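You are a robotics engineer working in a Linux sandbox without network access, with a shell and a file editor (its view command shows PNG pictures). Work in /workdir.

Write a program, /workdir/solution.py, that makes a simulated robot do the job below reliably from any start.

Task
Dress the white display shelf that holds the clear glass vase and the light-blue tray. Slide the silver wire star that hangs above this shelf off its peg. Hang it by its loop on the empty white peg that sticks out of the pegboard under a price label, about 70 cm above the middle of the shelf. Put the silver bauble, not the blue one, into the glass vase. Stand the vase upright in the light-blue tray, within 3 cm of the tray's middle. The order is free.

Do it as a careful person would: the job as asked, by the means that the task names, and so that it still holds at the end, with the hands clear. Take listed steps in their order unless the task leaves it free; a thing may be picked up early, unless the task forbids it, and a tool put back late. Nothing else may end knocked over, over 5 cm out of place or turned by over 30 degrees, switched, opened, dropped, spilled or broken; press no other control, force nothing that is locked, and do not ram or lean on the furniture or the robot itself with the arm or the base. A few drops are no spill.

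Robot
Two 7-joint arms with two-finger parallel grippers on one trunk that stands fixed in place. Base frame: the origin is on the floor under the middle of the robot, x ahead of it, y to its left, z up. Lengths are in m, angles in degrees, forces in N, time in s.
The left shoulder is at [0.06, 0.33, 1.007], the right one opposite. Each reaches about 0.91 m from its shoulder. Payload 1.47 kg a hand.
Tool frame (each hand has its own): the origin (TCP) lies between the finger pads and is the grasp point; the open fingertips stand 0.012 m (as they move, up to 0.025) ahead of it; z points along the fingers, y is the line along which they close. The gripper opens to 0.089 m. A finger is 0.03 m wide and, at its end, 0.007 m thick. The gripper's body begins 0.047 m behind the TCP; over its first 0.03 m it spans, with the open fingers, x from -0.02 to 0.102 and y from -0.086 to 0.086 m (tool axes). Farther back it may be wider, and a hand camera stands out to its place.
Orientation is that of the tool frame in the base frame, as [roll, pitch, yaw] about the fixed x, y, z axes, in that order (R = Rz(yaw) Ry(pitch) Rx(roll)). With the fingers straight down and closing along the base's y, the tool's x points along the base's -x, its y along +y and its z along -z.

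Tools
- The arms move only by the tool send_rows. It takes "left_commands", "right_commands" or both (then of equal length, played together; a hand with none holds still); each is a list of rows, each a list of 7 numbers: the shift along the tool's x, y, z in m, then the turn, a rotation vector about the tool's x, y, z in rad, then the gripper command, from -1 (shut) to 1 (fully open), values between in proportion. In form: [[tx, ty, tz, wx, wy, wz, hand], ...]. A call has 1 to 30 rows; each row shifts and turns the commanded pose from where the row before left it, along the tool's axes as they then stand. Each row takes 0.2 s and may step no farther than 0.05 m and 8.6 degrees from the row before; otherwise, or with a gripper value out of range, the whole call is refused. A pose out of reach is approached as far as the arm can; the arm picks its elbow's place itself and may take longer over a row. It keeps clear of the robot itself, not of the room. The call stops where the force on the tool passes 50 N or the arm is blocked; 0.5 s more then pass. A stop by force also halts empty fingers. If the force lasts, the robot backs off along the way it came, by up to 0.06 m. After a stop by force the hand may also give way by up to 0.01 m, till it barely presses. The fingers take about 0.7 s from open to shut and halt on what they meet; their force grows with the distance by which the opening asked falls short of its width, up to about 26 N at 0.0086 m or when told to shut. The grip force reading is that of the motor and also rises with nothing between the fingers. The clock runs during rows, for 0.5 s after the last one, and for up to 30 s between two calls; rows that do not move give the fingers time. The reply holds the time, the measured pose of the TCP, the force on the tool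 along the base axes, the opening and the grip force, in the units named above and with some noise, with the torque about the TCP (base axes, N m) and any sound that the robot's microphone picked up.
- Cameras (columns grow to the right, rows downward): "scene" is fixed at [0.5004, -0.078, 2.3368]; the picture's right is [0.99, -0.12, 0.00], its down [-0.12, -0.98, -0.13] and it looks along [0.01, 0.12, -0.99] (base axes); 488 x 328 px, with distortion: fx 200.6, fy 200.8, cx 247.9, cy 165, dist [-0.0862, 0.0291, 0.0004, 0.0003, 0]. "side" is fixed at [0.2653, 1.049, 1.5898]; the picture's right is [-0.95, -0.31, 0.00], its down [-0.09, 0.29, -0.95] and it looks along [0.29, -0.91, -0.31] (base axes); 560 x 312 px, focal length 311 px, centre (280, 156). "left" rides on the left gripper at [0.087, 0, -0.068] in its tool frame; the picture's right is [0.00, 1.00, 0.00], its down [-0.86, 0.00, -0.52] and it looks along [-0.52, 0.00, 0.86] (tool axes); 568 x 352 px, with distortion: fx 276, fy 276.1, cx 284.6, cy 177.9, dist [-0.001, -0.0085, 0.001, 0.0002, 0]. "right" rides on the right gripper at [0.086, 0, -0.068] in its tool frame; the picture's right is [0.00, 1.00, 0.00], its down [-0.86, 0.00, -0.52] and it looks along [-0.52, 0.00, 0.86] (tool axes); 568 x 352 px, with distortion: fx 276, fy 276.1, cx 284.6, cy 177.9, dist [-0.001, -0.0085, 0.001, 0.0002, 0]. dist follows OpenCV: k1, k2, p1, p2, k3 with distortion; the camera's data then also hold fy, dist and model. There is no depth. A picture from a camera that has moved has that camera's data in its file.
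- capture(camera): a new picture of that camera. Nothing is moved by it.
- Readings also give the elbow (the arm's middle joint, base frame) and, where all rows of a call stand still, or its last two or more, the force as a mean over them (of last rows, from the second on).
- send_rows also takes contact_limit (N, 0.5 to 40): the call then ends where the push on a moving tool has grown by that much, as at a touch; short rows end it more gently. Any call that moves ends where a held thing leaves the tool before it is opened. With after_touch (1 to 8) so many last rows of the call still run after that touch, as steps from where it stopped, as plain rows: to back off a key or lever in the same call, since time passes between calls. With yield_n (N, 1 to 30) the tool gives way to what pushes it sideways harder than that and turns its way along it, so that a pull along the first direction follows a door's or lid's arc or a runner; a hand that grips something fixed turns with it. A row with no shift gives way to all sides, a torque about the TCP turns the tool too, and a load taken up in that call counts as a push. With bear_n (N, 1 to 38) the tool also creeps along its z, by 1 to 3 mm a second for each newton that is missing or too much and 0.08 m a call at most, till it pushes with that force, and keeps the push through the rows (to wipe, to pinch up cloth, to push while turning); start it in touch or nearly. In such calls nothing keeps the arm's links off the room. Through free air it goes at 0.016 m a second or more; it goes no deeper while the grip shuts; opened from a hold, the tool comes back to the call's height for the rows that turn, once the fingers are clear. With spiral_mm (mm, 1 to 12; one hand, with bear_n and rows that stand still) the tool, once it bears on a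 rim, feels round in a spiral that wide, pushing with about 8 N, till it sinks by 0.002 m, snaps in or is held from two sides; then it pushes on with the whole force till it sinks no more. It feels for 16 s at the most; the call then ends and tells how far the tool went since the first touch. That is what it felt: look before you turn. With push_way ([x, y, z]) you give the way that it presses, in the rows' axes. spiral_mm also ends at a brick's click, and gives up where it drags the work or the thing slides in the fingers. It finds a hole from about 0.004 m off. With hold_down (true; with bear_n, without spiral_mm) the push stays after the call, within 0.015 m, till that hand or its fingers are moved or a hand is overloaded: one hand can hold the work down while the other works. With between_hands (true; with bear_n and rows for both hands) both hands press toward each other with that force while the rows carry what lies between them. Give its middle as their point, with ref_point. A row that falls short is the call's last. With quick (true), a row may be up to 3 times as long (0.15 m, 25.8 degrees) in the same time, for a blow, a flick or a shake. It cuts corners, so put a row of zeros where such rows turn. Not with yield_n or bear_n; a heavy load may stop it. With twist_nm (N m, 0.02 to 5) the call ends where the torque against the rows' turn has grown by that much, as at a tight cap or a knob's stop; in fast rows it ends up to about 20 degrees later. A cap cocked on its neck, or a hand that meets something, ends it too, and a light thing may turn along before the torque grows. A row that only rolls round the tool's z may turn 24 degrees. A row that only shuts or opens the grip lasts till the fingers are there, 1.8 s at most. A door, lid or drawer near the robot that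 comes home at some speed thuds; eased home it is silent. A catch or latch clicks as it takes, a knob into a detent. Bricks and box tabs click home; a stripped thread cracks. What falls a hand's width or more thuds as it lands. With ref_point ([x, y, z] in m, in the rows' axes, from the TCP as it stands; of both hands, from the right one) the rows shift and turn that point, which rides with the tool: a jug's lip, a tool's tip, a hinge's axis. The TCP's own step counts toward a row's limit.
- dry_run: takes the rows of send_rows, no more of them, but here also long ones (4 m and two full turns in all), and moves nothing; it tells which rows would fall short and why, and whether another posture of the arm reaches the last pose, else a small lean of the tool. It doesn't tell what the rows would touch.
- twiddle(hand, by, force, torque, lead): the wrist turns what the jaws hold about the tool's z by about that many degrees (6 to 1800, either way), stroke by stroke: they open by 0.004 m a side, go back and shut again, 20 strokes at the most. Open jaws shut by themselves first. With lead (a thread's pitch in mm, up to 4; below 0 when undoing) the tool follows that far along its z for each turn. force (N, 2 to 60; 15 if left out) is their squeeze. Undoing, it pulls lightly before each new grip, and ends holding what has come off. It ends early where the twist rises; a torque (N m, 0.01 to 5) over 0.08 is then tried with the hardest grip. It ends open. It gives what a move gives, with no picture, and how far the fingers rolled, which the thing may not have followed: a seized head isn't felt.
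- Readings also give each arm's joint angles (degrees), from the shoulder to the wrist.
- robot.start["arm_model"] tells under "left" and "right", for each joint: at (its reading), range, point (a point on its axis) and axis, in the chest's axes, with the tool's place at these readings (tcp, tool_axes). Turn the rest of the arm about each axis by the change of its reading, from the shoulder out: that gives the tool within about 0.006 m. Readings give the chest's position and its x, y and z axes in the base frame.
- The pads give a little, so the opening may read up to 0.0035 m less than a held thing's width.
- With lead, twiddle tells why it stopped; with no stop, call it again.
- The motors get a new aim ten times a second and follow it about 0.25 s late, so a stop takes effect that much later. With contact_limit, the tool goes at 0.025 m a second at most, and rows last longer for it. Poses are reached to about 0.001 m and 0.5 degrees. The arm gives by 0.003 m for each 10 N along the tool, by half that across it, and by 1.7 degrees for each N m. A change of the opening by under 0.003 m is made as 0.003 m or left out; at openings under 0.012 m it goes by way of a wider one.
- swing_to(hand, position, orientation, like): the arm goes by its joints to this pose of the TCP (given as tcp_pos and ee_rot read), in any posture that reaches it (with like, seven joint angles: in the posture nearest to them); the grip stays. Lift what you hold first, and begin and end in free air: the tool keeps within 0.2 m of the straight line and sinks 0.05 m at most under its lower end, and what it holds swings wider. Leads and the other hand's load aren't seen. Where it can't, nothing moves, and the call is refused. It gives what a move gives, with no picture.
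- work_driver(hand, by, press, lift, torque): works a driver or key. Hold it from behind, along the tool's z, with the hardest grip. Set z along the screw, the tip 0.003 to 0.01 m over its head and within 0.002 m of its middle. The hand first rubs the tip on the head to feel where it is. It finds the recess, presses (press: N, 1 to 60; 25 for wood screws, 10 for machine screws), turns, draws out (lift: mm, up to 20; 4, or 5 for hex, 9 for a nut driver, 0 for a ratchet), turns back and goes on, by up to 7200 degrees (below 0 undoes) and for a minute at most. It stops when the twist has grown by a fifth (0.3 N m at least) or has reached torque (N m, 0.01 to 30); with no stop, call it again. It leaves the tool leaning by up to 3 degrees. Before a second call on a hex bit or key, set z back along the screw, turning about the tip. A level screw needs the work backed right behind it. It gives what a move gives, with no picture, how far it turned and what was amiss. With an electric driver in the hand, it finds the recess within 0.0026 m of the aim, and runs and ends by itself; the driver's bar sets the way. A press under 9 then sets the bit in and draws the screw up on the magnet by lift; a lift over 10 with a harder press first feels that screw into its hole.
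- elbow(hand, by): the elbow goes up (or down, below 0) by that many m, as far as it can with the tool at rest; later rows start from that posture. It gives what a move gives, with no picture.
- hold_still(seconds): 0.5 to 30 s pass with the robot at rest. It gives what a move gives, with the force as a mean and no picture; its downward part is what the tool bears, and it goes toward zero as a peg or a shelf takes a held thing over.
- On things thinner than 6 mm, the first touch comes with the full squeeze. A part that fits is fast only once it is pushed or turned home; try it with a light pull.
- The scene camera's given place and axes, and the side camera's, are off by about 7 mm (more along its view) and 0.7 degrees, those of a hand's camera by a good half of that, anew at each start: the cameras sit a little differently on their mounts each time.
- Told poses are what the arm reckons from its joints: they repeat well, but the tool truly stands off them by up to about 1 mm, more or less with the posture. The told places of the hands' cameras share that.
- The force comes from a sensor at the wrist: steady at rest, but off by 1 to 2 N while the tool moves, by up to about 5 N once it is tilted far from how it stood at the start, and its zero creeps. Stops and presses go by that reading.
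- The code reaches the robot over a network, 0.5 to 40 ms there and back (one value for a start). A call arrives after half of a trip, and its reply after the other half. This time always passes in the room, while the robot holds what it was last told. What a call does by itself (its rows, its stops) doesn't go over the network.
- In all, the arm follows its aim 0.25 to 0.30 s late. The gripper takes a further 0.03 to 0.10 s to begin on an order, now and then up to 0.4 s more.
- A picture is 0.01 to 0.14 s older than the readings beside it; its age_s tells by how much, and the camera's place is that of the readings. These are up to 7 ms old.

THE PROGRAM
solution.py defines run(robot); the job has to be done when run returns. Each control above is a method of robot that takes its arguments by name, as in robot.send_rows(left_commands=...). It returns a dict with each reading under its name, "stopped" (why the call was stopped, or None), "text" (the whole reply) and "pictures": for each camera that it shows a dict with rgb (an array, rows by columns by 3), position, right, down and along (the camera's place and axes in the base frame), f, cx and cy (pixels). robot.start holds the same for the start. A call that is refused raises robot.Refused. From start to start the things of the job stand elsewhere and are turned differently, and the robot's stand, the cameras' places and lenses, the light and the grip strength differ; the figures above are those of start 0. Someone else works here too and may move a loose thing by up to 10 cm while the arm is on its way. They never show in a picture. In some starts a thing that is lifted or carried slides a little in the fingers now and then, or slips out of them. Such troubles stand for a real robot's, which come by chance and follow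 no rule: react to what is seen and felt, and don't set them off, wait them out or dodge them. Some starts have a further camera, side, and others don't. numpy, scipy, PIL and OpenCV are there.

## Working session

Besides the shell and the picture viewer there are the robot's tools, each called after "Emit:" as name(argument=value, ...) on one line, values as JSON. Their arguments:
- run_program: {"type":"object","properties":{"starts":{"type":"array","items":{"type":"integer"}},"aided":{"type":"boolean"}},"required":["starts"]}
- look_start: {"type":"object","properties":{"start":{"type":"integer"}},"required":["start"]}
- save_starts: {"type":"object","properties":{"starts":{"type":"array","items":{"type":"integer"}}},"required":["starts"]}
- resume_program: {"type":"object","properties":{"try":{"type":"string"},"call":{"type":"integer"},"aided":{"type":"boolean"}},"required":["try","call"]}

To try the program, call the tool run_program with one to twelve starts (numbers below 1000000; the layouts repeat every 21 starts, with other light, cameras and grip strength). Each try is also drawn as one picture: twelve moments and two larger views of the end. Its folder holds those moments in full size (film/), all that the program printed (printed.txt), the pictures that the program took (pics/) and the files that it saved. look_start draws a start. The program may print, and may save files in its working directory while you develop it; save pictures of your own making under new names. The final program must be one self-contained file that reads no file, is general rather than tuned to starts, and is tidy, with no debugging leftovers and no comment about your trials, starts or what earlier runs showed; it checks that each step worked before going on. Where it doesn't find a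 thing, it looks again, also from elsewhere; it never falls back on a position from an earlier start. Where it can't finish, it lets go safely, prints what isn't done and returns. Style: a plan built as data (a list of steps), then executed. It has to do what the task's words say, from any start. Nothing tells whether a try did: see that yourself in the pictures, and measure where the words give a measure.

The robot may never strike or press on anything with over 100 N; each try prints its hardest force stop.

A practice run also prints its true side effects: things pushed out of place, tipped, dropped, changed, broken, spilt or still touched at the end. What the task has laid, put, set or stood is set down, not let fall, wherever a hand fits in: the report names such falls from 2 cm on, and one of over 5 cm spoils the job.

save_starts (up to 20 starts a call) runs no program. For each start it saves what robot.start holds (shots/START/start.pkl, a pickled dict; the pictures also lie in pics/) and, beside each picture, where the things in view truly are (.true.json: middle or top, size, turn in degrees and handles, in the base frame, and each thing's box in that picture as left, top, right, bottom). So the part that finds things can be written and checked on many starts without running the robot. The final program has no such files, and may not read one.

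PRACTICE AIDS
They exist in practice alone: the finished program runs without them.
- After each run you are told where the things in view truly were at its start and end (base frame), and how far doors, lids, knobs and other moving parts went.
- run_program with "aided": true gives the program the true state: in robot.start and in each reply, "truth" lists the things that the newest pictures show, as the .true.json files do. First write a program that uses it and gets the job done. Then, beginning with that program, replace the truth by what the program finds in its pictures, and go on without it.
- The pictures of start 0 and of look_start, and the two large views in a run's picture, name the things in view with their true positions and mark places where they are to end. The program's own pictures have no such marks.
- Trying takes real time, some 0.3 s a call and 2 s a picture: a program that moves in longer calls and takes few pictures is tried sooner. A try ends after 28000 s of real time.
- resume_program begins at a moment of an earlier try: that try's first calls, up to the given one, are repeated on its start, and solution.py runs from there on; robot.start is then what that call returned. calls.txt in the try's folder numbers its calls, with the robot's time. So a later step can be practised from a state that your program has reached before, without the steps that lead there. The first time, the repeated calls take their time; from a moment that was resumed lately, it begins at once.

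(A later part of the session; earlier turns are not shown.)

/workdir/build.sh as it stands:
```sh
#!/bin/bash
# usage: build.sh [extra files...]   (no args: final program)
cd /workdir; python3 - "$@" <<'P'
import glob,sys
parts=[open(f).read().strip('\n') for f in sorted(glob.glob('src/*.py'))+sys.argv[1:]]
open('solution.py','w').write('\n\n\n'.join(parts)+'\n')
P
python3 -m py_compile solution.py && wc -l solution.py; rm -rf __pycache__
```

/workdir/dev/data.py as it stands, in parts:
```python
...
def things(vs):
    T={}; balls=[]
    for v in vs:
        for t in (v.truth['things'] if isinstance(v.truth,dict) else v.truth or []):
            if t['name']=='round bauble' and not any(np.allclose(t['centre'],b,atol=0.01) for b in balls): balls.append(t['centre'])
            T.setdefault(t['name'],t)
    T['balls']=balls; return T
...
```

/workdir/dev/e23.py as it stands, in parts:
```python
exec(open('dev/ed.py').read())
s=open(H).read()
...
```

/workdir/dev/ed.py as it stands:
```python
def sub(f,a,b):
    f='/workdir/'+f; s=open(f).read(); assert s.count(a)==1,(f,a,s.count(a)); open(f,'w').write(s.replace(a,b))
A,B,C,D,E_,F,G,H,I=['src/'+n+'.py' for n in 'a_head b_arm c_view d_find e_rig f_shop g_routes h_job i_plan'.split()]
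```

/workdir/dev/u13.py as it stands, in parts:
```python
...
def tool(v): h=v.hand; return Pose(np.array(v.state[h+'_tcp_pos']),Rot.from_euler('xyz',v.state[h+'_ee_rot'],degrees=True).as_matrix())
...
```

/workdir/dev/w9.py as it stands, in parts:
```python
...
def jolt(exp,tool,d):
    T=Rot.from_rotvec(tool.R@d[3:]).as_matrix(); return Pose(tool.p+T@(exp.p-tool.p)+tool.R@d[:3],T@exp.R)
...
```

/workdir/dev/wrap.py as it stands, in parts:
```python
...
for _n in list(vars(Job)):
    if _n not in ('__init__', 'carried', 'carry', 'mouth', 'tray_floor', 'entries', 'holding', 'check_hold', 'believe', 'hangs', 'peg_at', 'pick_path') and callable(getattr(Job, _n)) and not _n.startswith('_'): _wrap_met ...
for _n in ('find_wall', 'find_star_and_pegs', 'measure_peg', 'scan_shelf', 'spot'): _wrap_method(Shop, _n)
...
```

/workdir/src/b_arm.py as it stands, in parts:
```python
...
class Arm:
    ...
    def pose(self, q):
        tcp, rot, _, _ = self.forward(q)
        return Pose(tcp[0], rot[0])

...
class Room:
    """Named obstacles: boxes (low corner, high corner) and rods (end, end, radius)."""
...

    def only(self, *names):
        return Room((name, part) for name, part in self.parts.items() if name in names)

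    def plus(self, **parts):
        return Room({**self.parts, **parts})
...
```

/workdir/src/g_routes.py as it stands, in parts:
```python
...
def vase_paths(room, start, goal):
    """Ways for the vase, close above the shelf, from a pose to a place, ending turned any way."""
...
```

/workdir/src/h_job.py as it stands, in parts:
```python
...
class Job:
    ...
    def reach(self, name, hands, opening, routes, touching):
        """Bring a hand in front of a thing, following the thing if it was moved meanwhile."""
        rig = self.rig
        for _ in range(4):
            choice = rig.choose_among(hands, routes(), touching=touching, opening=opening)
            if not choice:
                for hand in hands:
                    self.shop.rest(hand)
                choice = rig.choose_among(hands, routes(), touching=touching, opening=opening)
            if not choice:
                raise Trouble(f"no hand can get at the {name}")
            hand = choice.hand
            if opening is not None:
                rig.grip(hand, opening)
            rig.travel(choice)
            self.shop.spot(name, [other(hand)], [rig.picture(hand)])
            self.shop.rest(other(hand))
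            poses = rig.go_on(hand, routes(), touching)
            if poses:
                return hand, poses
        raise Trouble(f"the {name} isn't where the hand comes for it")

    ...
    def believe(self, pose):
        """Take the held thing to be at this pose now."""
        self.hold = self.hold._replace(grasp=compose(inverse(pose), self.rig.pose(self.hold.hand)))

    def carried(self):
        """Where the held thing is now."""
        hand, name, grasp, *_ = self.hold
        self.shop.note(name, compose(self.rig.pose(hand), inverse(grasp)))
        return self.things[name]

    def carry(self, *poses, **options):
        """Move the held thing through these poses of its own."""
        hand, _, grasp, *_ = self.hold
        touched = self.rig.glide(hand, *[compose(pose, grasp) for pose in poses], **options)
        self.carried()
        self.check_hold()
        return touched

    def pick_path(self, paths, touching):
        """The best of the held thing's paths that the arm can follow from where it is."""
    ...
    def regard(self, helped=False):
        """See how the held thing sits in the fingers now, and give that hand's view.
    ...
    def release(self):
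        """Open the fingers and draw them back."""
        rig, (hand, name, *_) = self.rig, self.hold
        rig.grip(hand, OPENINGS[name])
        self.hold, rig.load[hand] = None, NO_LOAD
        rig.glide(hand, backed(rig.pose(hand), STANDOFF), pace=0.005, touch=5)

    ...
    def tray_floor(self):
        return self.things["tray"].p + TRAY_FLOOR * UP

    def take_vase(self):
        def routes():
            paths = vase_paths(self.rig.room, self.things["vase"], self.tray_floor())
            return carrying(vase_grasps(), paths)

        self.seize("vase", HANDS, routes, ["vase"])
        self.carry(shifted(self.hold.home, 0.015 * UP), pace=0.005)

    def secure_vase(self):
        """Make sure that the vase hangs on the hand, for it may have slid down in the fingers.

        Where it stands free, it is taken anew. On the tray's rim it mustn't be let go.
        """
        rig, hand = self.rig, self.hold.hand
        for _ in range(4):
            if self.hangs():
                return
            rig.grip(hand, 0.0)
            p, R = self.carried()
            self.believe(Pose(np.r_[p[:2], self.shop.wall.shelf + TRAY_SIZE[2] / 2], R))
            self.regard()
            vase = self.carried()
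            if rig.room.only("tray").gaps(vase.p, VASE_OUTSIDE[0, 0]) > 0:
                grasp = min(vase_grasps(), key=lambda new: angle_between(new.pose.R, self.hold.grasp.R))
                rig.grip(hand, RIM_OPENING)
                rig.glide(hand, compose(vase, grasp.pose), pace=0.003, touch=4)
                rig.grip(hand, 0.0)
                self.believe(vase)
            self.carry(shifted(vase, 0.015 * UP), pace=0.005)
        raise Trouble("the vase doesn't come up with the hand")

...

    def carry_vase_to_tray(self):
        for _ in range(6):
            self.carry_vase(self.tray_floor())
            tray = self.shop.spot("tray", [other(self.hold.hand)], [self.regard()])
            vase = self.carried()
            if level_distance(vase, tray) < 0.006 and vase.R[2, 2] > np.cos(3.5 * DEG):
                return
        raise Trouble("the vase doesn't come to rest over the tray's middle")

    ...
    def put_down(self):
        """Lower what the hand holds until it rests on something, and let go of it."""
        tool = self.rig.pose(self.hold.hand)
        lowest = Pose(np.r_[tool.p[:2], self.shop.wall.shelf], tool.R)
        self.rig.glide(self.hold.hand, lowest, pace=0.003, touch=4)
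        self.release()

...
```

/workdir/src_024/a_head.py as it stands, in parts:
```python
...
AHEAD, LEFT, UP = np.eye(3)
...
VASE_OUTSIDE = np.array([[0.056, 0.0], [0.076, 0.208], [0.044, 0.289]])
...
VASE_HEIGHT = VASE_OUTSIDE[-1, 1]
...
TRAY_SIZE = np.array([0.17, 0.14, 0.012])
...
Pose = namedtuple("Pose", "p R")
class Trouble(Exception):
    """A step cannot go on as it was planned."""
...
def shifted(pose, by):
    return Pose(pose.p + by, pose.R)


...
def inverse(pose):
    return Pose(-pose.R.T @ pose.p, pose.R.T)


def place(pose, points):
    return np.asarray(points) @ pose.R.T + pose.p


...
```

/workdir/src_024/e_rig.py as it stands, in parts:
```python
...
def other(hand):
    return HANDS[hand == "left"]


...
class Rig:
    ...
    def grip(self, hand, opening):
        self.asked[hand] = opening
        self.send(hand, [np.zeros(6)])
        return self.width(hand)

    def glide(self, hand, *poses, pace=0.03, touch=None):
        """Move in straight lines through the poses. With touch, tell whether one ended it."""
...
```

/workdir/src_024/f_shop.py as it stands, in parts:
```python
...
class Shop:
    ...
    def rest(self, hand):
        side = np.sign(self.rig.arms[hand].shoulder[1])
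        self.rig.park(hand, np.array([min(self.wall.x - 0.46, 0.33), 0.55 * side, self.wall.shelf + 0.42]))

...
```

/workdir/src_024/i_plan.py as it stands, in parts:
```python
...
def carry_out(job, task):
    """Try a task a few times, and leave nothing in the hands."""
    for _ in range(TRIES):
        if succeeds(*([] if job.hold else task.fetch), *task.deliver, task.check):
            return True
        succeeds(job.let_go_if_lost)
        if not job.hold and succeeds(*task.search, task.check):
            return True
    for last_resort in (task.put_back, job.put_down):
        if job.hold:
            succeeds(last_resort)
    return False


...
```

Emit:
run_program(starts=[0,1,7,9,10,12,13,15,16,17])

```text
start 0: the program ran to its end; ended at 208 s after 83 calls; force stops 0; side effects: none; picture: runs/025_start0/film.png
truly, at the start (base frame, m): wire star middle [0.596, 0.384, 1.275], turned -90.0 degrees; picture peg top [0.69, -0.011, 1.458], turned -90.0 degrees; round bauble middle [0.59, 0.142, 0.797], turned 109.0 degrees; vase top [0.557, -0.455, 0.772], turned 169.0 degrees; faceted glass vase middle [0.557, -0.455, 0.904], turned 169.0 degrees; weighing tray floor top [0.599, -0.022, 0.762], turned 7.0 degrees
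truly, at the end (base frame, m): wire star middle [0.596, 0.384, 1.275], turned -90.0 degrees; picture peg top [0.69, -0.011, 1.458], turned -90.0 degrees; round bauble middle [0.605, -0.046, 0.81], turned 22.0 degrees; vase top [0.598, -0.024, 0.774], turned 171.0 degrees; faceted glass vase middle [0.598, -0.024, 0.906], turned 171.0 degrees; weighing tray floor top [0.599, -0.022, 0.762], turned 7.0 degrees; small glitter penguin middle [0.624, -0.663, 1.138], turned -60.0 degrees; small glitter penguin middle [0.691, -0.814, 1.138], turned -80.0 degrees
forced slip, middle 28 mm outside the rim
calls 83 shots 26 clock 207.9 real 308 cpu 50

start 1: the program ran to its end; ended at 194 s after 82 calls; force stops 0; side effects: none; picture: runs/025_start1/film.png
truly, at the start (base frame, m): wire star middle [0.596, 0.334, 1.275], turned -90.0 degrees; picture peg top [0.69, -0.061, 1.458], turned -90.0 degrees; round bauble middle [0.669, -0.094, 0.797], turned 9.0 degrees; vase top [0.601, -0.467, 0.772], turned -91.0 degrees; faceted glass vase middle [0.601, -0.467, 0.904], turned -91.0 degrees; weighing tray floor top [0.684, -0.247, 0.762], turned -162.0 degrees
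truly, at the end (base frame, m): wire star middle [0.596, 0.334, 1.275], turned -90.0 degrees; picture peg top [0.69, -0.061, 1.458], turned -90.0 degrees; round bauble middle [0.701, -0.251, 0.811], turned -80.0 degrees; vase top [0.682, -0.248, 0.774], turned -93.0 degrees; faceted glass vase middle [0.682, -0.248, 0.906], turned -93.0 degrees; weighing tray floor top [0.684, -0.247, 0.762], turned -162.0 degrees; small glitter penguin middle [0.624, -0.713, 1.138], turned -60.0 degrees
forced slip, middle -1 mm outside the rim
calls 82 shots 26 clock 193.8 real 293 cpu 49

start 7: the program ran to its end; ended at 219 s after 85 calls; force stops 0; side effects: none; picture: runs/025_start7/film.png
truly, at the start (base frame, m): wire star middle [0.546, 0.434, 1.275], turned -90.0 degrees; picture peg top [0.64, 0.039, 1.458], turned -90.0 degrees; round bauble middle [0.61, 0.271, 0.797], turned 80.0 degrees; vase top [0.554, -0.289, 0.772], turned -102.0 degrees; faceted glass vase middle [0.554, -0.289, 0.904], turned -102.0 degrees; weighing tray floor top [0.503, 0.068, 0.762], turned 173.0 degrees; small glitter penguin middle [0.574, -0.613, 1.138], turned -60.0 degrees
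truly, at the end (base frame, m): wire star middle [0.546, 0.434, 1.275], turned -90.0 degrees; picture peg top [0.64, 0.039, 1.458], turned -90.0 degrees; round bauble middle [0.511, 0.087, 0.809], turned 42.0 degrees; vase top [0.504, 0.065, 0.774], turned -102.0 degrees; faceted glass vase middle [0.504, 0.065, 0.906], turned -102.0 degrees; weighing tray floor top [0.503, 0.068, 0.762], turned 173.0 degrees; small glitter penguin middle [0.574, -0.613, 1.138], turned -60.0 degrees; small glitter penguin middle [0.641, -0.764, 1.138], turned -80.0 degrees
forced slip, middle -17 mm outside the rim
calls 85 shots 26 clock 218.5 real 309 cpu 52

start 9: the program ran to its end; ended at 201 s after 85 calls; force stops 0; side effects: none; picture: runs/025_start9/film.png
truly, at the start (base frame, m): wire star middle [0.546, 0.384, 1.275], turned -90.0 degrees; picture peg top [0.64, -0.011, 1.458], turned -90.0 degrees; round bauble middle [0.541, 0.05, 0.797], turned 19.0 degrees; vase top [0.554, -0.375, 0.772], turned -179.0 degrees; faceted glass vase middle [0.554, -0.375, 0.904], turned -179.0 degrees; weighing tray floor top [0.5, -0.147, 0.762], turned 173.0 degrees; small glitter penguin middle [0.574, -0.663, 1.138], turned -60.0 degrees
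truly, at the end (base frame, m): wire star middle [0.546, 0.384, 1.275], turned -90.0 degrees; picture peg top [0.64, -0.011, 1.458], turned -90.0 degrees; round bauble middle [0.483, -0.145, 0.811], turned -16.0 degrees; vase top [0.499, -0.145, 0.774], turned -176.0 degrees; faceted glass vase middle [0.499, -0.145, 0.906], turned -176.0 degrees; weighing tray floor top [0.5, -0.147, 0.762], turned 173.0 degrees; small glitter penguin middle [0.574, -0.663, 1.138], turned -60.0 degrees; small glitter penguin middle [0.641, -0.814, 1.138], turned -80.0 degrees
forced slip, middle 6 mm outside the rim
calls 85 shots 26 clock 201.3 real 292 cpu 51

start 10: the program ran to its end; ended at 224 s after 90 calls; force stops 0; side effects: none; picture: runs/025_start10/film.png
truly, at the start (base frame, m): wire star middle [0.496, 0.334, 1.275], turned -90.0 degrees; picture peg top [0.59, -0.061, 1.458], turned -90.0 degrees; round bauble middle [0.56, -0.113, 0.797], turned 85.0 degrees; vase top [0.462, -0.501, 0.772], turned -68.0 degrees; faceted glass vase middle [0.462, -0.501, 0.904], turned -68.0 degrees; weighing tray floor top [0.605, -0.295, 0.762], turned 2.0 degrees; small glitter penguin middle [0.524, -0.713, 1.138], turned -60.0 degrees
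truly, at the end (base frame, m): wire star middle [0.496, 0.334, 1.275], turned -90.0 degrees; picture peg top [0.59, -0.061, 1.458], turned -90.0 degrees; round bauble middle [0.603, -0.31, 0.81], turned 27.0 degrees; vase top [0.606, -0.293, 0.774], turned -69.0 degrees; faceted glass vase middle [0.606, -0.293, 0.906], turned -69.0 degrees; weighing tray floor top [0.605, -0.294, 0.762], turned 1.0 degrees; small glitter penguin middle [0.524, -0.713, 1.138], turned -60.0 degrees
forced slip, middle 42 mm outside the rim
calls 90 shots 27 clock 224.1 real 315 cpu 47

start 12: the program ran to its end; ended at 245 s after 88 calls; force stops 0; side effects: none; picture: runs/025_start12/film.png
truly, at the start (base frame, m): wire star middle [0.696, 0.434, 1.275], turned -90.0 degrees; picture peg top [0.79, 0.039, 1.458], turned -90.0 degrees; round bauble middle [0.752, 0.138, 0.797], turned -128.0 degrees; vase top [0.766, -0.384, 0.772], turned -26.0 degrees; faceted glass vase middle [0.766, -0.384, 0.904], turned -26.0 degrees; weighing tray floor top [0.735, -0.178, 0.762], turned -156.0 degrees
truly, at the end (base frame, m): wire star middle [0.696, 0.434, 1.275], turned -90.0 degrees; picture peg top [0.79, 0.039, 1.458], turned -90.0 degrees; round bauble middle [0.738, -0.202, 0.809], turned -146.0 degrees; vase top [0.736, -0.177, 0.774], turned -27.0 degrees; faceted glass vase middle [0.736, -0.177, 0.906], turned -27.0 degrees; weighing tray floor top [0.735, -0.178, 0.762], turned -156.0 degrees; small glitter penguin middle [0.724, -0.613, 1.138], turned -60.0 degrees
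forced slip, middle -9 mm outside the rim
calls 88 shots 27 clock 244.6 real 340 cpu 58

start 13: the program ran to its end; ended at 209 s after 81 calls; force stops 0; side effects: none; picture: runs/025_start13/film.png
truly, at the start (base frame, m): wire star middle [0.596, 0.434, 1.275], turned -90.0 degrees; picture peg top [0.69, 0.039, 1.458], turned -90.0 degrees; round bauble middle [0.645, 0.263, 0.797], turned 40.0 degrees; vase top [0.61, -0.091, 0.772], turned -180.0 degrees; faceted glass vase middle [0.61, -0.091, 0.904], turned -180.0 degrees; weighing tray floor top [0.618, 0.111, 0.762], turned 7.0 degrees; small glitter penguin middle [0.624, -0.613, 1.138], turned -60.0 degrees
truly, at the end (base frame, m): wire star middle [0.596, 0.434, 1.275], turned -90.0 degrees; picture peg top [0.69, 0.039, 1.458], turned -90.0 degrees; round bauble middle [0.634, 0.121, 0.811], turned 59.0 degrees; vase top [0.619, 0.11, 0.774], turned -128.0 degrees; faceted glass vase middle [0.619, 0.11, 0.906], turned -128.0 degrees; weighing tray floor top [0.618, 0.111, 0.762], turned 7.0 degrees; small glitter penguin middle [0.624, -0.613, 1.138], turned -60.0 degrees; small glitter penguin middle [0.691, -0.764, 1.138], turned -80.0 degrees
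forced slip, middle -16 mm outside the rim
calls 81 shots 26 clock 209.3 real 303 cpu 57

start 15: the program ran to its end; ended at 203 s after 84 calls; force stops 0; side effects: none; picture: runs/025_start15/film.png
truly, at the start (base frame, m): wire star middle [0.546, 0.384, 1.275], turned -90.0 degrees; picture peg top [0.64, -0.011, 1.458], turned -90.0 degrees; round bauble middle [0.627, -0.069, 0.797], turned -54.0 degrees; vase top [0.581, -0.467, 0.772], turned 87.0 degrees; faceted glass vase middle [0.581, -0.467, 0.904], turned 87.0 degrees; weighing tray floor top [0.582, -0.267, 0.762], turned 155.0 degrees; small glitter penguin middle [0.574, -0.663, 1.138], turned -60.0 degrees
truly, at the end (base frame, m): wire star middle [0.546, 0.384, 1.275], turned -90.0 degrees; picture peg top [0.64, -0.011, 1.458], turned -90.0 degrees; round bauble middle [0.568, -0.251, 0.81], turned -119.0 degrees; vase top [0.58, -0.267, 0.774], turned 87.0 degrees; faceted glass vase middle [0.58, -0.267, 0.906], turned 87.0 degrees; weighing tray floor top [0.582, -0.267, 0.762], turned 155.0 degrees; small glitter penguin middle [0.574, -0.663, 1.138], turned -60.0 degrees
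forced slip, middle 18 mm outside the rim
calls 84 shots 26 clock 202.6 real 294 cpu 48

start 16: the program ran to its end; ended at 228 s after 87 calls; force stops 0; side effects: none; picture: runs/025_start16/film.png
truly, at the start (base frame, m): wire star middle [0.646, 0.434, 1.275], turned -90.0 degrees; picture peg top [0.74, 0.039, 1.458], turned -90.0 degrees; round bauble middle [0.72, 0.152, 0.797], turned -23.0 degrees; vase top [0.769, -0.248, 0.772], turned 99.0 degrees; faceted glass vase middle [0.769, -0.248, 0.904], turned 99.0 degrees; weighing tray floor top [0.738, -0.038, 0.762], turned -44.0 degrees
truly, at the end (base frame, m): wire star middle [0.646, 0.434, 1.275], turned -90.0 degrees; picture peg top [0.74, 0.039, 1.458], turned -90.0 degrees; round bauble middle [0.758, -0.049, 0.81], turned -58.0 degrees; vase top [0.738, -0.04, 0.774], turned 110.0 degrees; faceted glass vase middle [0.738, -0.04, 0.906], turned 110.0 degrees; weighing tray floor top [0.738, -0.038, 0.762], turned -44.0 degrees; small glitter penguin middle [0.674, -0.613, 1.138], turned -60.0 degrees
forced slip, middle -29 mm outside the rim
calls 87 shots 28 clock 227.5 real 321 cpu 56

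start 17: the program ran to its end; ended at 255 s after 106 calls; force stops 0; side effects: none; picture: runs/025_start17/film.png
truly, at the start (base frame, m): wire star middle [0.596, 0.434, 1.275], turned -90.0 degrees; picture peg top [0.69, 0.039, 1.458], turned -90.0 degrees; round bauble middle [0.637, 0.029, 0.797], turned 119.0 degrees; vase top [0.648, -0.402, 0.772], turned -17.0 degrees; faceted glass vase middle [0.648, -0.402, 0.904], turned -17.0 degrees; weighing tray floor top [0.633, -0.163, 0.762], turned -20.0 degrees; small glitter penguin middle [0.624, -0.613, 1.138], turned -60.0 degrees
truly, at the end (base frame, m): wire star middle [0.596, 0.434, 1.275], turned -90.0 degrees; picture peg top [0.69, 0.039, 1.458], turned -90.0 degrees; round bauble middle [0.621, -0.178, 0.811], turned 166.0 degrees; vase top [0.634, -0.163, 0.774], turned -17.0 degrees; faceted glass vase middle [0.634, -0.163, 0.906], turned -17.0 degrees; weighing tray floor top [0.633, -0.163, 0.762], turned -20.0 degrees; small glitter penguin middle [0.624, -0.613, 1.138], turned -60.0 degrees; small glitter penguin middle [0.691, -0.764, 1.138], turned -80.0 degrees
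forced slip, middle -14 mm outside the rim
calls 106 shots 32 clock 255.3 real 376 cpu 58
```

```bash
cd /workdir && for s in 17 10; do echo "#### $s"; awk '/== take_vase/{f=1} f' runs/025_start$s/log.txt | grep -v -E "predicted|choose|shot" | sed -e 's/ q \[[^]]*\]//' -e 's/the force on the tool changed.*//' | cut -c1-170 | head -90; done
```

```text
#### 17
== take_vase
== seize vase
== reach vase
53 t 136.8 right 1 rows lim None [0.3292, -0.5269, 1.1795] F [0.2, 0.2, -0.1] w 0.0297 g 0.0 sv0.130 
54 t 141.4 right 20 rows lim None [0.6631, -0.4166, 1.0991] F [0.3, -0.6, 0.7] w 0.0297 g 0.0 sv0.074 
== spot vase
   find vase [20] [0.648, -0.4022, 0.761] [0.0, -0.0, 43.2] s0.43 2.4s
56 t 143.4 right 1 rows lim None [0.6616, -0.4163, 1.0975] F [0.1, 0.2, -0.2] w 0.0297 g 0.0 sv0.075 
57 t 144.5 hold_still [0.54, -1.97, 2.23] [0.3, 0.21, -0.42]
58 t 148.0 right 15 rows lim 4 [0.6774, -0.4333, 1.0306] F [0.2, 0.0, -0.1] w 0.0297 g 0.1 sv0.084 
59 t 149.1 right 1 rows lim None [0.6772, -0.4331, 1.0303] F [-0.2, 0.5, -0.3] w 0.0032 g 25.0 sv0.084 
60 t 151.2 right 4 rows lim None [0.6776, -0.4337, 1.0474] F [1.3, -2.2, 3.1] w 0.0032 g 26.0 sv0.082 
== secure_vase
61 t 152.3 hold_still [0.59, -1.99, 2.11] [1.0, -2.17, 3.17]
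62 t 153.1 right 1 rows lim None [0.6776, -0.4337, 1.0474] F [1.0, -2.0, 3.3] w 0.0032 g 25.9 sv0.082 
== regard
   find held [21] [0.6498, -0.4093, 0.7651] [-0.5, 2.5, 42.8] s0.62 1.5s
      slip vase [0.2, -6.1, -1.9] [-1.2, 2.3, -0.3] s0.62
64 t 156.5 right 1 rows lim None [0.6787, -0.4347, 1.0487] F [0.3, 0.0, 0.1] w 0.0299 g 0.1 sv0.081 
65 t 158.2 right 6 rows lim 4 [0.6876, -0.4334, 1.0311] F [0.1, 0.0, -0.4] w 0.0299 g 0.0 sv0.080 
66 t 159.5 right 1 rows lim None [0.6887, -0.433, 1.0316] F [1.9, -0.2, -0.4] w 0.0039 g 25.4 sv0.081 
67 t 160.6 right 3 rows lim None [0.6878, -0.4332, 1.046] F [-0.3, 0.2, -9.4] w 0.0037 g 25.9 sv0.078 
68 t 161.7 hold_still [0.54, -1.95, 2.02] [0.16, 0.02, -9.79]
== carry_vase_to_tray
== carry_vase
69 t 164.0 right 21 rows lim 4 [0.6721, -0.4217, 1.0475] F [0.0, 0.7, -10.1] w 0.0032 g 25.7 sv0.083 stopped in row 5 (right hand): 
FORCED SLIP -0.01362916592794084
70 t 164.9 right 1 rows lim None [0.6727, -0.4229, 1.052] F [2.1, -0.8, 2.4] w 0.0124 g 1.5 sv0.083 
71 t 165.9 right 1 rows lim None [0.6726, -0.4218, 1.053] F [0.9, -0.8, 3.6] w 0.0032 g 25.7 sv0.083 
== secure_vase
72 t 167.0 hold_still [0.67, -1.89, 2.09] [0.96, -0.89, 3.31]
73 t 167.7 right 1 rows lim None [0.6726, -0.4218, 1.053] F [0.8, -0.6, 3.6] w 0.0032 g 26.1 sv0.083 
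== regard
   find held [22] [0.6507, -0.3958, 0.7627] [0.2, 0.3, 42.5] s0.59 2.0s
      slip vase [5.8, -4.2, -4.3] [-0.0, 0.7, -0.3] s0.59
75 t 170.2 right 1 rows lim None [0.6716, -0.4209, 1.0481] F [0.3, 0.0, -0.2] w 0.0299 g 0.0 sv0.084 
76 t 172.1 right 7 rows lim 4 [0.6809, -0.4275, 1.0323] F [0.2, 0.1, -0.3] w 0.0299 g 0.1 sv0.083 
77 t 174.0 right 1 rows lim None [0.6814, -0.4278, 1.0318] F [-0.4, 0.8, -2.3] w 0.0032 g 26.2 sv0.084 
78 t 175.3 right 3 rows lim None [0.6818, -0.4269, 1.0474] F [0.5, 0.2, -10.0] w 0.0032 g 25.6 sv0.081 
79 t 176.4 hold_still [0.64, -1.93, 2.03] [0.35, 0.0, -10.0]
== regard
   find held [23] [0.65, -0.3963, 0.7789] [0.4, 0.7, 43.4] s0.61 2.4s
      slip vase [-0.3, -1.6, -0.4] [-0.0, 0.3, 0.9] s0.61
== spot tray
   find tray [23] [0.5983, -0.2536, 0.761] [0.0, 0.0, 77.1] s0.09 0.4s
81 t 184.6 left 27 rows lim None [0.5562, -0.1101, 1.0063] F [0.3, -0.3, 2.6] w 0.0888 g 0.0 sv0.103 
   find tray [23, 24] [0.632, -0.1647, 0.761] [0.0, -0.0, 159.9] s0.70 0.8s
== carry_vase
83 t 190.6 left 21 rows lim None [0.3031, 0.5517, 1.1743] F [0.7, -2.4, 1.9] w 0.0888 g 0.0 sv0.135 
84 t 192.0 right 26 rows lim 4 [0.6779, -0.4211, 1.0507] F [0.7, 1.8, -10.2] w 0.0032 g 25.8 sv0.082 stopped in row 3 (right hand): 
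== secure_vase
85 t 193.1 hold_still [0.71, -2.01, 2.01] [0.28, 0.18, -10.02]
== regard
   find held [25] [0.6469, -0.3936, 0.7757] [0.1, 1.0, 43.4] s0.58 1.2s
      slip vase [-1.2, -2.3, -5.5] [-0.4, 0.6, -0.0] s0.58
== spot tray
   find tray [25] [0.6121, -0.2542, 0.761] [0.0, 0.0, 74.5] s0.08 0.1s
87 t 200.2 left 22 rows lim None [0.5592, -0.1188, 1.0119] F [-0.1, -0.7, 2.0] w 0.0888 g 0.2 sv0.092 
   find tray [25, 26] [0.6314, -0.1646, 0.761] [0.0, -0.0, 159.2] s0.72 0.2s
== carry_vase
89 t 207.1 left 27 rows lim None [0.3457, 0.5565, 1.1523] F [0.4, -1.2, 1.2] w 0.0888 g 0.1 sv0.136 
90 t 208.6 right 26 rows lim 4 [0.6739, -0.4197, 1.0561] F [0.5, 0.5, -10.0] w 0.0032 g 25.9 sv0.083 stopped in row 3 (right hand): 
== secure_vase
91 t 209.7 hold_still [0.51, -1.31, 1.02] [0.32, 0.15, -9.94]
== regard
   find held [27] [0.6485, -0.3924, 0.7773] [-0.0, 0.1, 42.8] s0.60 1.0s
      slip vase [1.6, -1.6, -3.3] [0.1, 0.0, -0.6] s0.60
== spot tray
   find tray [27] [0.6078, -0.2524, 0.761] [-0.0, 0.0, 76.1] s0.10 0.1s
93 t 216.7 left 22 rows lim None [0.5435, -0.1135, 1.0062] F [-0.3, -1.1, 0.9] w 0.0888 g 0.1 sv0.095 
   find tray [27, 28] [0.6316, -0.1645, 0.761] [-0.0, 0.0, 159.8] s0.72 0.2s
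== carry_vase
95 t 222.4 left 21 rows lim None [0.3345, 0.5868, 1.163] F [0.6, -0.9, 0.5] w 0.0888 g 0.0 sv0.128 
96 t 232.6 right 26 rows lim 4 [0.6565, -0.1921, 1.0611] F [0.5, 0.2, -10.0] w 0.0032 g 25.9 sv0.080 
== regard
   find held [29] [0.6315, -0.1647, 0.7815] [-0.2, -0.2, 43.1] s0.58 1.2s
      slip vase [-0.2, -0.6, -0.9] [-0.2, -0.2, 0.4] s0.58
== spot tray
   find tray [29] [0.6332, -0.1634, 0.761] [0.0, 0.0, 160.1] s0.69 0.1s
== set_vase_down
98 t 236.9 right 17 rows lim 5 [0.6579, -0.1919, 1.0436] F [0.3, 0.7, -7.8] w 0.0032 g 25.5 sv0.082 stopped in row 12 (right hand): 
== release
99 t 238.6 right 1 rows lim None [0.6568, -0.1919, 1.0425] F [0.5, 0.3, -0.1] w 0.0299 g 0.0 sv0.083 
100 t 241.9 right 14 rows lim 5 [0.6411, -0.1763, 1.1091] F [0.2, 0.3, -0.3] w 0.0299 g 0.1 sv0.072 
== check_vase
== look_into_vase
101 t 245.2 right 7 rows lim None [0.5726, -0.1978, 1.1436] F [0.0, 0.5, 0.2] w 0.0299 g 0.0 sv0.096 
103 t 247.8 right 3 rows lim None [0.527, -0.2005, 1.1209] F [0.2, 0.4, -0.3] w 0.0299 g 0.0 sv0.113 
== spot vase
   find vase [30, 31] [0.6341, -0.1644, 0.761] [0.0, -0.0, 42.8] s0.30 1.1s
#### 10
== take_vase
== seize vase
== reach vase
58 t 154.6 right 1 rows lim None [0.2392, -0.5282, 1.1778] F [0.2, 0.0, 0.7] w 0.0297 g 0.1 sv0.141 
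59 t 159.0 right 19 rows lim None [0.4788, -0.5125, 1.0964] F [-0.1, 0.1, 0.2] w 0.0297 g 0.2 sv0.128 
== spot vase
   find vase [20] [0.4625, -0.499, 0.76] [0.0, 0.0, 51.9] s0.45 1.4s
61 t 160.9 right 1 rows lim None [0.4779, -0.5118, 1.0967] F [0.1, 0.4, 0.1] w 0.0297 g 0.1 sv0.128 
62 t 162.0 hold_still [-0.33, 0.0, 0.08] [0.04, 0.25, 0.21]
63 t 165.6 right 15 rows lim 4 [0.4959, -0.5256, 1.0297] F [0.1, 0.2, 0.4] w 0.0297 g 0.1 sv0.131 
64 t 166.8 right 1 rows lim None [0.4958, -0.5255, 1.0299] F [-0.3, 0.7, 0.5] w 0.0033 g 25.7 sv0.131 
65 t 168.3 right 4 rows lim None [0.4965, -0.5256, 1.0448] F [0.4, 0.7, -8.8] w 0.0033 g 25.6 sv0.130 
== secure_vase
66 t 169.4 hold_still [-0.28, 0.0, 0.01] [0.08, 0.55, -9.51]
== carry_vase_to_tray
== carry_vase
67 t 174.8 right 13 rows lim 4 [0.561, -0.4332, 1.0504] F [0.0, 0.0, -9.6] w 0.0033 g 25.9 sv0.121 
FORCED SLIP 0.04183518567633221
68 t 176.0 right 1 rows lim None [0.5629, -0.435, 1.0565] F [0.7, -2.1, 3.4] w 0.0089 g 8.1 sv0.120 
69 t 181.6 right 1 rows lim None [0.5621, -0.4343, 1.0564] F [0.3, -1.9, 3.4] w 0.0089 g 7.3 sv0.121 
== secure_vase
70 t 182.7 hold_still [-0.34, 0.13, 0.0] [0.18, -1.8, 3.47]
71 t 183.4 right 1 rows lim None [0.5621, -0.4343, 1.0564] F [0.2, -1.8, 3.4] w 0.0089 g 8.0 sv0.121 
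== regard
   find held [21] [0.5259, -0.3998, 0.7482] [3.0, -0.2, 44.8] s0.52 1.6s
      slip vase [-4.4, 8.8, -17.8] [2.9, 1.4, -6.9] s0.52
73 t 186.4 right 3 rows lim None [0.5613, -0.4338, 1.0661] F [0.3, -1.7, 1.6] w 0.005 g 27.0 sv0.120 
74 t 187.6 hold_still [-0.45, 0.09, 0.02] [0.26, -1.71, 2.56]
75 t 188.3 right 1 rows lim None [0.5611, -0.4343, 1.0659] F [0.2, -1.6, 2.6] w 0.005 g 26.6 sv0.120 
== regard
   find held [22] [0.5293, -0.402, 0.7719] [3.5, -0.7, 50.5] s0.59 2.0s
      slip vase [6.8, -1.8, 5.9] [0.7, -0.8, 5.5] s0.59
77 t 190.8 right 3 rows lim None [0.5609, -0.4338, 1.0774] F [-0.9, 0.2, -9.3] w 0.0053 g 27.0 sv0.118 
78 t 191.9 hold_still [-0.49, 0.09, 0.08] [-0.44, 0.37, -9.27]
== regard
   find held [23] [0.5363, -0.4077, 0.7839] [1.4, -1.5, 49.1] s0.56 1.1s
      slip vase [8.6, -6.8, -2.2] [-1.5, -1.9, -1.5] s0.56
== spot tray
   find tray [23] [0.6049, -0.2907, 0.76] [0.0, -0.0, 0.9] s0.46 0.1s
== carry_vase
80 t 199.9 right 17 rows lim 4 [0.6339, -0.3067, 1.0763] F [-0.2, 0.1, -9.1] w 0.005 g 27.1 sv0.098 
== regard
   find held [24] [0.6056, -0.2896, 0.7802] [0.1, -0.4, 49.2] s0.54 1.9s
      slip vase [-0.2, -0.5, 0.1] [-0.0, -0.0, 0.2] s0.54
== spot tray
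   find tray [24] [0.6051, -0.2918, 0.76] [0.0, 0.0, 1.8] s0.67 0.1s
== set_vase_down
82 t 204.3 right 17 rows lim 5 [0.6344, -0.3064, 1.0599] F [-0.1, -0.2, -7.1] w 0.005 g 27.0 sv0.101 stopped in row 13 (right hand): 
== release
83 t 205.3 right 1 rows lim None [0.6344, -0.3066, 1.0603] F [-0.2, 0.2, 0.3] w 0.03 g 0.2 sv0.101 
84 t 208.7 right 14 rows lim 5 [0.6179, -0.29, 1.1265] F [-0.1, 0.3, 0.2] w 0.03 g 0.2 sv0.092 
== check_vase
== look_into_vase
85 t 213.4 right 17 rows lim None [0.5422, -0.2941, 1.1537] F [-0.4, 0.3, 0.8] w 0.03 g 0.1 sv0.121 
87 t 217.3 right 9 rows lim None [0.4861, -0.3, 1.118] F [0.2, 0.3, 0.6] w 0.03 g 0.1 sv0.136 
== spot vase
   find vase [25, 26] [0.6054, -0.2918, 0.76] [0.0, 0.0, 51.5] s0.23 1.0s
== spot tray
   find tray [25, 26] [0.6039, -0.2925, 0.76] [-0.0, 0.0, 1.6] s0.51 0.2s
== clear_hands
89 t 222.7 right 10 rows lim None [0.2407, -0.549, 1.1854] F [-0.2, 0.3, 0.4] w 0.03 g 0.1 sv0.138 
90 t 224.1 right 1 rows lim None [0.2408, -0.549, 1.1853] F [-0.1, 0.0, 0.6] w 0.0884 g 0.0 sv0.139 
```

```bash
cd /workdir && for r in 023 024 025; do for d in runs/${r}_start*; do awk -v d=$d '/^== /{tag=$2} /rows lim/ && tag=="carry_vase" && /lim 4/ {n++; if (/stopped/) {s++; match($0,/F \[[^]]*\]/); f=f" "substr($0,RSTART,RLENGTH); match($0,/in row [0-9]+/); f=f" "substr($0,RSTART,RLENGTH)}} END{print d, n, s+0, f}' $d/log.txt; done; done; sed -n '/^82 /,/^85 /p' runs/025_start17/calls.txt 2>/dev/null | cut -c1-300; ls runs/025_start17
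```

```text
runs/023_start66 2 0 
runs/023_start67 2 0 
runs/023_start68 4 3  F [1.1, 1.3, 1.0] in row 11 F [0.9, 0.6, 0.8] in row 9 F [-0.6, 1.0, -0.2] in row 2
runs/023_start69 2 0 
runs/023_start70 2 0 
runs/023_start71 1 0 
runs/023_start72 1 0 
runs/023_start73 1 0 
runs/023_start74 2 0 
runs/023_start76 1 0 
runs/023_start81 2 0 
runs/023_start86 1 0 
runs/024_start0 11 0 
runs/024_start1 2 0 
runs/024_start10 2 0 
runs/024_start12 5 0 
runs/024_start15 2 0 
runs/024_start17 2 1  F [0.4, 0.1, -0.1] in row 9
runs/024_start7 2 0 
runs/024_start9 2 0 
runs/025_start0 3 0 
runs/025_start1 2 0 
runs/025_start10 2 0 
runs/025_start12 2 0 
runs/025_start13 2 0 
runs/025_start15 2 0 
runs/025_start16 2 0 
runs/025_start17 4 3  F [0.0, 0.7, -10.1] in row 5 F [0.7, 1.8, -10.2] in row 3 F [0.5, 0.5, -10.0] in row 3
runs/025_start7 3 0 
runs/025_start9 2 0 
82 184.6 s capture
83 190.6 s send_rows
84 192.0 s send_rows
85 193.1 s hold_still
calls.txt
film
film.png
log.txt
pics
printed.txt
shots.pkl
solution.py
state.pkl
```

```bash
cd /workdir && python3 - <<'P'
import glob,re,ast,numpy as np
for f in sorted(glob.glob('runs/0*_start*/log.txt')):
    r=int(f.split('/')[1][:3])
    if r<15: continue
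    L=[l.strip() for l in open(f) if '  slip star' in l]
    big=[l for l in L if np.abs(ast.literal_eval(re.findall(r'\[[^]]*\]',l)[0])).max()>5]
    if big: print(f.split('/')[1],big)
P
ls -d runs/*_start17 runs/*_start21 runs/*_start46 runs/*_start64 runs/*_start68; for s in 21 46 64 68; do grep -h "slip star" $(ls -d runs/*_start$s | tail -1)/log.txt; done
```

```text
018_start54 ['slip star [12.2, 0.7, -2.8] [-0.2, 3.4, -0.1] s0.52', 'slip star [10.7, 0.6, 0.3] [-0.2, 3.0, 0.2] s0.42']
018_start55 ['slip star [20.4, 0.5, -5.3] [-0.1, 6.6, 0.9] s0.45']
018_start60 ['slip star [8.0, 0.5, -1.1] [0.0, 2.7, 0.6] s0.29', 'slip star [6.1, -4.3, -1.7] [0.5, 2.2, -0.6] s0.40']
018_start64 ['slip star [15.2, -2.4, -3.9] [0.5, 4.6, -0.2] s0.46']
023_start67 ['slip star [-0.7, -5.8, 0.5] [1.0, -0.4, -0.3] s0.40']
023_start68 ['slip star [66.8, 1.3, -20.2] [-0.4, 20.5, -0.9] s0.27', 'slip star [74.1, 2.5, -19.8] [-0.5, 21.8, 0.2] s0.40', 'slip star [18.2, -39.9, -5.5] [4.3, 3.6, -20.1] s0.32', 'slip star [-29.2, 30.1, -12.9] [-10.9, -2.0, 18.5] s0.39']
023_start69 ['slip star [13.0, 0.7, -0.9] [-0.2, 3.5, -0.6] s0.47']
023_start71 ['slip star [5.9, 0.9, -2.3] [-0.2, 1.5, 0.1] s0.46', 'slip star [22.8, 2.6, -2.9] [-0.5, 6.8, 0.6] s0.41']
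023_start73 ['slip star [9.8, 1.7, -3.7] [-0.5, 3.0, 0.2] s0.37', 'slip star [12.9, -1.8, -0.7] [0.1, 3.7, 0.3] s0.39']
023_start86 ['slip star [-1.9, -5.7, 0.3] [0.9, -0.8, -0.8] s0.34']
runs/012_start17
runs/015_start21
runs/017_start46
runs/018_start64
runs/023_start68
runs/024_start17
runs/025_start17
      slip star [-0.2, 0.4, 1.5] [-0.5, 0.2, -0.0] s0.52
      slip star [1.2, 0.4, 0.5] [-0.0, 0.0, 0.3] s0.49
      slip star [15.2, -2.4, -3.9] [0.5, 4.6, -0.2] s0.46
      slip star [-0.2, -0.6, 0.1] [-0.0, -0.1, -0.3] s0.48
      slip star [66.8, 1.3, -20.2] [-0.4, 20.5, -0.9] s0.27
      slip star [74.1, 2.5, -19.8] [-0.5, 21.8, 0.2] s0.40
      slip star [18.2, -39.9, -5.5] [4.3, 3.6, -20.1] s0.32
      slip star [0.0, -1.0, -0.6] [0.1, 0.2, -0.3] s0.33
      slip star [-0.0, -3.8, 4.0] [2.5, -1.6, -3.3] s0.18
      slip star [-29.2, 30.1, -12.9] [-10.9, -2.0, 18.5] s0.39
```

```bash
cd /workdir && python3 - <<'P'
exec(open('dev/ed.py').read())
sub(B,"""    def only(self, *names):
        return Room((name, part) for name, part in self.parts.items() if name in names)

""","")
s=open(H).read()
a=s.index("    def secure_vase"); b=s.index("    def carry_vase_to_tray(self")
s=s[:a]+'''    def vase_over_rim(self):
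        inset = TRAY_SIZE / 2 - np.abs(place(inverse(self.things["tray"]), self.carried().p))
        return abs(inset[:2].min()) < VASE_OUTSIDE[0, 0] + 0.006

    def secure_vase(self):
        """Make sure that the vase hangs on the hand by enough of its wall, for it may have slid.

        Where it can stand free, it is taken anew. On the tray's rim it mustn't be let go.
        """
        for _ in range(5):
            hangs = self.hangs()
            if not hangs:
                self.rig.grip(self.hold.hand, 0.0)
                p, R = self.carried()
                self.believe(Pose(np.r_[p[:2], self.shop.wall.shelf + TRAY_SIZE[2] / 2], R))
            self.regard()
            deep, over_rim = self.hold.grasp.p[2] < VASE_HEIGHT - 0.006, self.vase_over_rim()
            if hangs and (deep or over_rim):
                return
            if over_rim:
                self.carry(shifted(self.carried(), 0.015 * UP), pace=0.005)
            else:
                self.put_down()
                self.take_vase()
        raise Trouble("the vase doesn't stay in the fingers")

    def carry_vase(self, goal):
        """Bring the vase, upright, to just above a place. It is looked to after each jolt."""
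        for _ in range(8):
            self.shop.rest(other(self.hold.hand))
            path = self.pick_path(vase_paths(self.rig.room, self.carried(), goal), ["vase"])
            if not self.carry(*path[1:-1], pace=0.01, touch=4):
                return
            self.secure_vase()
        raise Trouble("the vase keeps being jolted on its way")

'''+s[b:]
open(H,'w').write(s)
sub(H,"""        for _ in range(6):
            self.carry_vase(self.tray_floor())""","""        for _ in range(4):
            self.carry_vase(self.tray_floor())""")
sub(H,'''        tool = self.rig.pose(self.hold.hand)
        lowest = Pose(np.r_[tool.p[:2], self.shop.wall.shelf], tool.R)
        self.rig.glide(self.hold.hand, lowest, pace=0.003, touch=4)
        self.release()''','''        p, R = self.carried()
        self.carry(Pose(np.r_[p[:2], self.shop.wall.shelf - 0.02], R), pace=0.003, touch=4)
        self.release()''')
sub(I,"for last_resort in (task.put_back, job.put_down):","for last_resort in (task.put_back, job.put_down, job.let_go_if_lost):")
P
sed -i "s/'peg_at', 'pick_path')/'peg_at', 'pick_path', 'vase_over_rim')/" dev/wrap.py; ./build.sh dev/wrap.py
```

```text
1937 solution.py
```

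```bash
cd /workdir && awk '/== take_star/{f=1} f' runs/023_start68/log.txt | grep -v -E "predicted|choose" | sed -e 's/ q \[[^]]*\]//' -e 's/the force on the tool changed.*//' | cut -c1-170 | head -130
```

```text
== take_star
== seize star
== reach star
164 t 415.5 left 1 rows lim None [0.3211, 0.5438, 1.188] F [1.7, -1.0, -0.4] w 0.018 g 0.1 sv0.123 
165 t 422.1 left 30 rows lim None [0.3417, 0.4439, 0.798] F [1.4, -0.9, -1.6] w 0.018 g 0.0 sv0.142 
166 t 425.2 left 12 rows lim None [0.5226, 0.4843, 1.2756] F [4.7, -0.5, -2.2] w 0.018 g 0.0 sv0.091 
167 shot 46 left reach
== spot star
   find star [46] [0.5964, 0.4837, 1.222] [0.1, -0.2, -0.3] s0.82 0.4s
168 t 427.5 left 1 rows lim None [0.5216, 0.4826, 1.2732] F [4.2, -1.0, -1.3] w 0.018 g 0.0 sv0.091 
169 t 428.6 hold_still [4.2, -0.85, -1.33] [0.11, 1.14, -0.23]
170 t 432.0 left 14 rows lim 4 [0.5913, 0.482, 1.2742] F [4.5, -0.5, -1.7] w 0.018 g 0.1 sv0.092 
171 t 432.9 left 1 rows lim None [0.5914, 0.4821, 1.2742] F [4.6, -0.7, -1.7] w 0.0032 g 24.6 sv0.092 
172 t 434.1 left 3 rows lim None [0.5914, 0.4836, 1.2856] F [4.6, -0.5, -3.9] w 0.0032 g 24.5 sv0.092 
== weigh
173 t 435.2 hold_still [4.56, -0.65, -3.79] [0.22, 1.17, -0.1]
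== slide_star_off
== regard
174 shot 47 left regard
   find held [47] [0.5971, 0.4839, 1.2337] [0.4, -0.6, -0.8] s0.48 2.1s
      slip star [-0.2, -0.6, 0.1] [-0.0, -0.1, -0.3] s0.48
== ease_star
175 t 444.6 left 17 rows lim 3 [0.4429, 0.4821, 1.3054] F [4.2, -0.3, -3.4] w 0.0032 g 24.6 sv0.095 
== regard
176 shot 48 left regard
   find held [48] [0.4292, 0.4825, 1.248] [-0.1, 19.9, -1.6] s0.27 2.1s
      slip star [66.8, 1.3, -20.2] [-0.4, 20.5, -0.9] s0.27
177 t 453.5 right 22 rows lim None [0.2604, 0.2697, 1.352] F [2.7, 3.5, -0.9] w 0.0884 g 0.0 sv0.073 
178 shot 49 right regard
   find held [48, 49] [0.4313, 0.4827, 1.2504] [-0.2, 21.2, -0.6] s0.40 4.0s
      slip star [74.1, 2.5, -19.8] [-0.5, 21.8, 0.2] s0.40
179 t 464.6 right 27 rows lim None [0.313, -0.5541, 1.1925] F [1.1, 2.4, 0.3] w 0.0884 g 0.0 sv0.142 
== ease_star
180 t 468.9 left 10 rows lim 3 [0.3687, 0.4819, 1.3249] F [4.5, -0.4, -3.4] w 0.0032 g 24.3 sv0.110 
== regard
181 shot 50 left regard
   find held [50] [0.3694, 0.4923, 1.2721] [7.7, 24.7, -19.7] s0.32 2.1s
      slip star [18.2, -39.9, -5.5] [4.3, 3.6, -20.1] s0.32
== ease_star
182 t 472.5 left 3 rows lim 3 [0.3514, 0.4818, 1.3304] F [4.3, -0.9, -3.7] w 0.0032 g 24.3 sv0.114 
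== regard
183 shot 51 left regard
   find held [51] [0.3515, 0.4922, 1.2776] [7.9, 24.9, -20.0] s0.33 2.0s
      slip star [0.0, -1.0, -0.6] [0.1, 0.2, -0.3] s0.33
== hang_star
== bring_star_before new peg
== ease_star
184 t 487.9 left 30 rows lim 3 [0.381, 0.2067, 1.3279] F [4.9, -0.4, -3.6] w 0.0032 g 24.5 sv0.122 
185 t 498.1 left 25 rows lim 3 [0.4966, 0.0581, 1.2764] F [4.7, -0.6, -3.3] w 0.0032 g 24.5 sv0.120 
== regard
186 shot 52 left regard
187 t 502.9 right 13 rows lim None [0.3454, -0.1468, 1.3358] F [2.1, 3.7, -0.5] w 0.0884 g 0.1 sv0.101 
188 shot 53 right regard
   find held [52, 53] [0.5218, 0.0656, 1.2292] [-4.4, -1.1, -3.4] s0.18 4.0s
      slip star [-0.0, -3.8, 4.0] [2.5, -1.6, -3.3] s0.18
189 t 508.8 right 3 rows lim None [0.3181, -0.1668, 1.4264] F [2.6, 2.8, 0.2] w 0.0884 g 0.0 sv0.130 
190 shot 54 right regard
   find held [52, 53, 54] [0.5121, 0.0466, 1.2235] [-17.8, -2.8, 18.3] s0.39 5.9s
      slip star [-29.2, 30.1, -12.9] [-10.9, -2.0, 18.5] s0.39
191 t 519.3 right 13 rows lim None [0.3308, -0.5365, 1.1639] F [0.5, 1.5, -0.2] w 0.0884 g 0.1 sv0.144 
== bring_star_before new peg
== ease_star
192 t 524.0 left 15 rows lim 3 [0.5045, 0.064, 1.2806] F [4.7, -1.0, -5.1] w 0.0032 g 25.1 sv0.127 
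== ease_star
193 t 531.9 left 21 rows lim 3 [0.6677, 0.0877, 1.263] F [5.4, -1.4, -4.4] w 0.0032 g 24.3 sv0.121 
194 t 533.0 hold_still [4.98, -1.38, -4.74] [0.23, 1.51, -0.26]
195 t 533.8 left 1 rows lim None [0.6675, 0.0869, 1.2577] F [4.8, -1.7, -4.6] w 0.0032 g 24.4 sv0.124 
196 t 534.9 hold_still [4.78, -1.45, -4.55] [0.26, 1.54, -0.3]
197 t 535.6 left 1 rows lim None [0.6672, 0.0875, 1.2568] F [5.1, -1.6, -4.4] w 0.0032 g 24.3 sv0.123 
198 t 536.7 hold_still [4.8, -1.33, -4.88] [0.26, 1.52, -0.26]
199 t 537.5 left 1 rows lim None [0.6678, 0.0877, 1.2558] F [4.8, -0.5, -4.7] w 0.0032 g 24.4 sv0.123 
200 t 538.6 hold_still [4.84, -0.71, -4.89] [0.26, 1.55, -0.3]
201 t 539.5 left 1 rows lim None [0.6676, 0.0865, 1.2546] F [5.0, -1.2, -4.9] w 0.0032 g 24.1 sv0.125 
202 t 540.6 hold_still [4.82, -1.0, -4.82] [0.27, 1.58, -0.26]
203 t 541.3 left 1 rows lim None [0.6678, 0.0878, 1.2531] F [4.8, -0.9, -4.9] w 0.0032 g 24.4 sv0.126 
204 t 542.4 hold_still [4.74, -1.01, -4.93] [0.28, 1.56, -0.29]
205 t 543.1 left 1 rows lim None [0.6668, 0.0873, 1.2528] F [4.7, -1.3, -4.8] w 0.0032 g 24.2 sv0.124 
206 t 544.2 hold_still [4.75, -1.27, -4.86] [0.32, 1.59, -0.23]
207 t 545.0 left 1 rows lim None [0.6678, 0.087, 1.2519] F [4.9, -1.9, -4.5] w 0.0032 g 24.4 sv0.125 
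208 t 546.1 hold_still [5.02, -1.65, -4.66] [0.37, 1.53, -0.29]
209 t 546.8 left 1 rows lim None [0.6666, 0.088, 1.2507] F [4.5, -1.1, -5.2] w 0.0032 g 24.5 sv0.125 
210 t 547.9 hold_still [4.8, -1.11, -5.08] [0.38, 1.51, -0.29]
211 t 548.6 left 1 rows lim None [0.6675, 0.0878, 1.2493] F [5.1, -1.2, -4.8] w 0.0032 g 24.4 sv0.125 
212 t 549.8 hold_still [5.07, -1.23, -4.68] [0.36, 1.5, -0.28]
213 t 550.5 left 1 rows lim None [0.6674, 0.0866, 1.2494] F [4.9, -1.4, -4.7] w 0.0032 g 24.8 sv0.125 
214 t 551.6 hold_still [4.83, -1.29, -4.43] [0.33, 1.5, -0.26]
215 t 552.3 left 1 rows lim None [0.6676, 0.0879, 1.2484] F [5.0, -1.5, -3.2] w 0.0032 g 24.0 sv0.125 
216 t 553.4 hold_still [4.79, -1.6, -3.04] [0.32, 1.49, -0.28]
== release
217 t 554.4 left 1 rows lim None [0.6664, 0.0876, 1.2475] F [4.9, -1.3, -3.2] w 0.018 g 0.1 sv0.125 
218 t 557.3 left 12 rows lim 5 [0.6113, 0.0876, 1.2262] F [4.8, -1.2, -2.9] w 0.018 g 0.1 sv0.130 
== check_star
== spot star
219 t 563.9 left 22 rows lim None [0.4849, 0.0147, 1.3567] F [3.0, -0.2, -0.6] w 0.018 g 0.1 sv0.090 
220 shot 55 left spot
   find star [55] [0.6746, 0.0858, 1.1951] [0.2, -0.1, 0.3] s0.72 0.5s
== clear_hands
221 t 569.8 left 19 rows lim None [0.3635, 0.5662, 1.1592] F [1.1, -0.8, 0.2] w 0.018 g 0.0 sv0.103 
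222 t 571.1 left 1 rows lim None [0.3633, 0.5661, 1.1588] F [1.2, -0.6, -0.6] w 0.0888 g 0.0 sv0.103 
```

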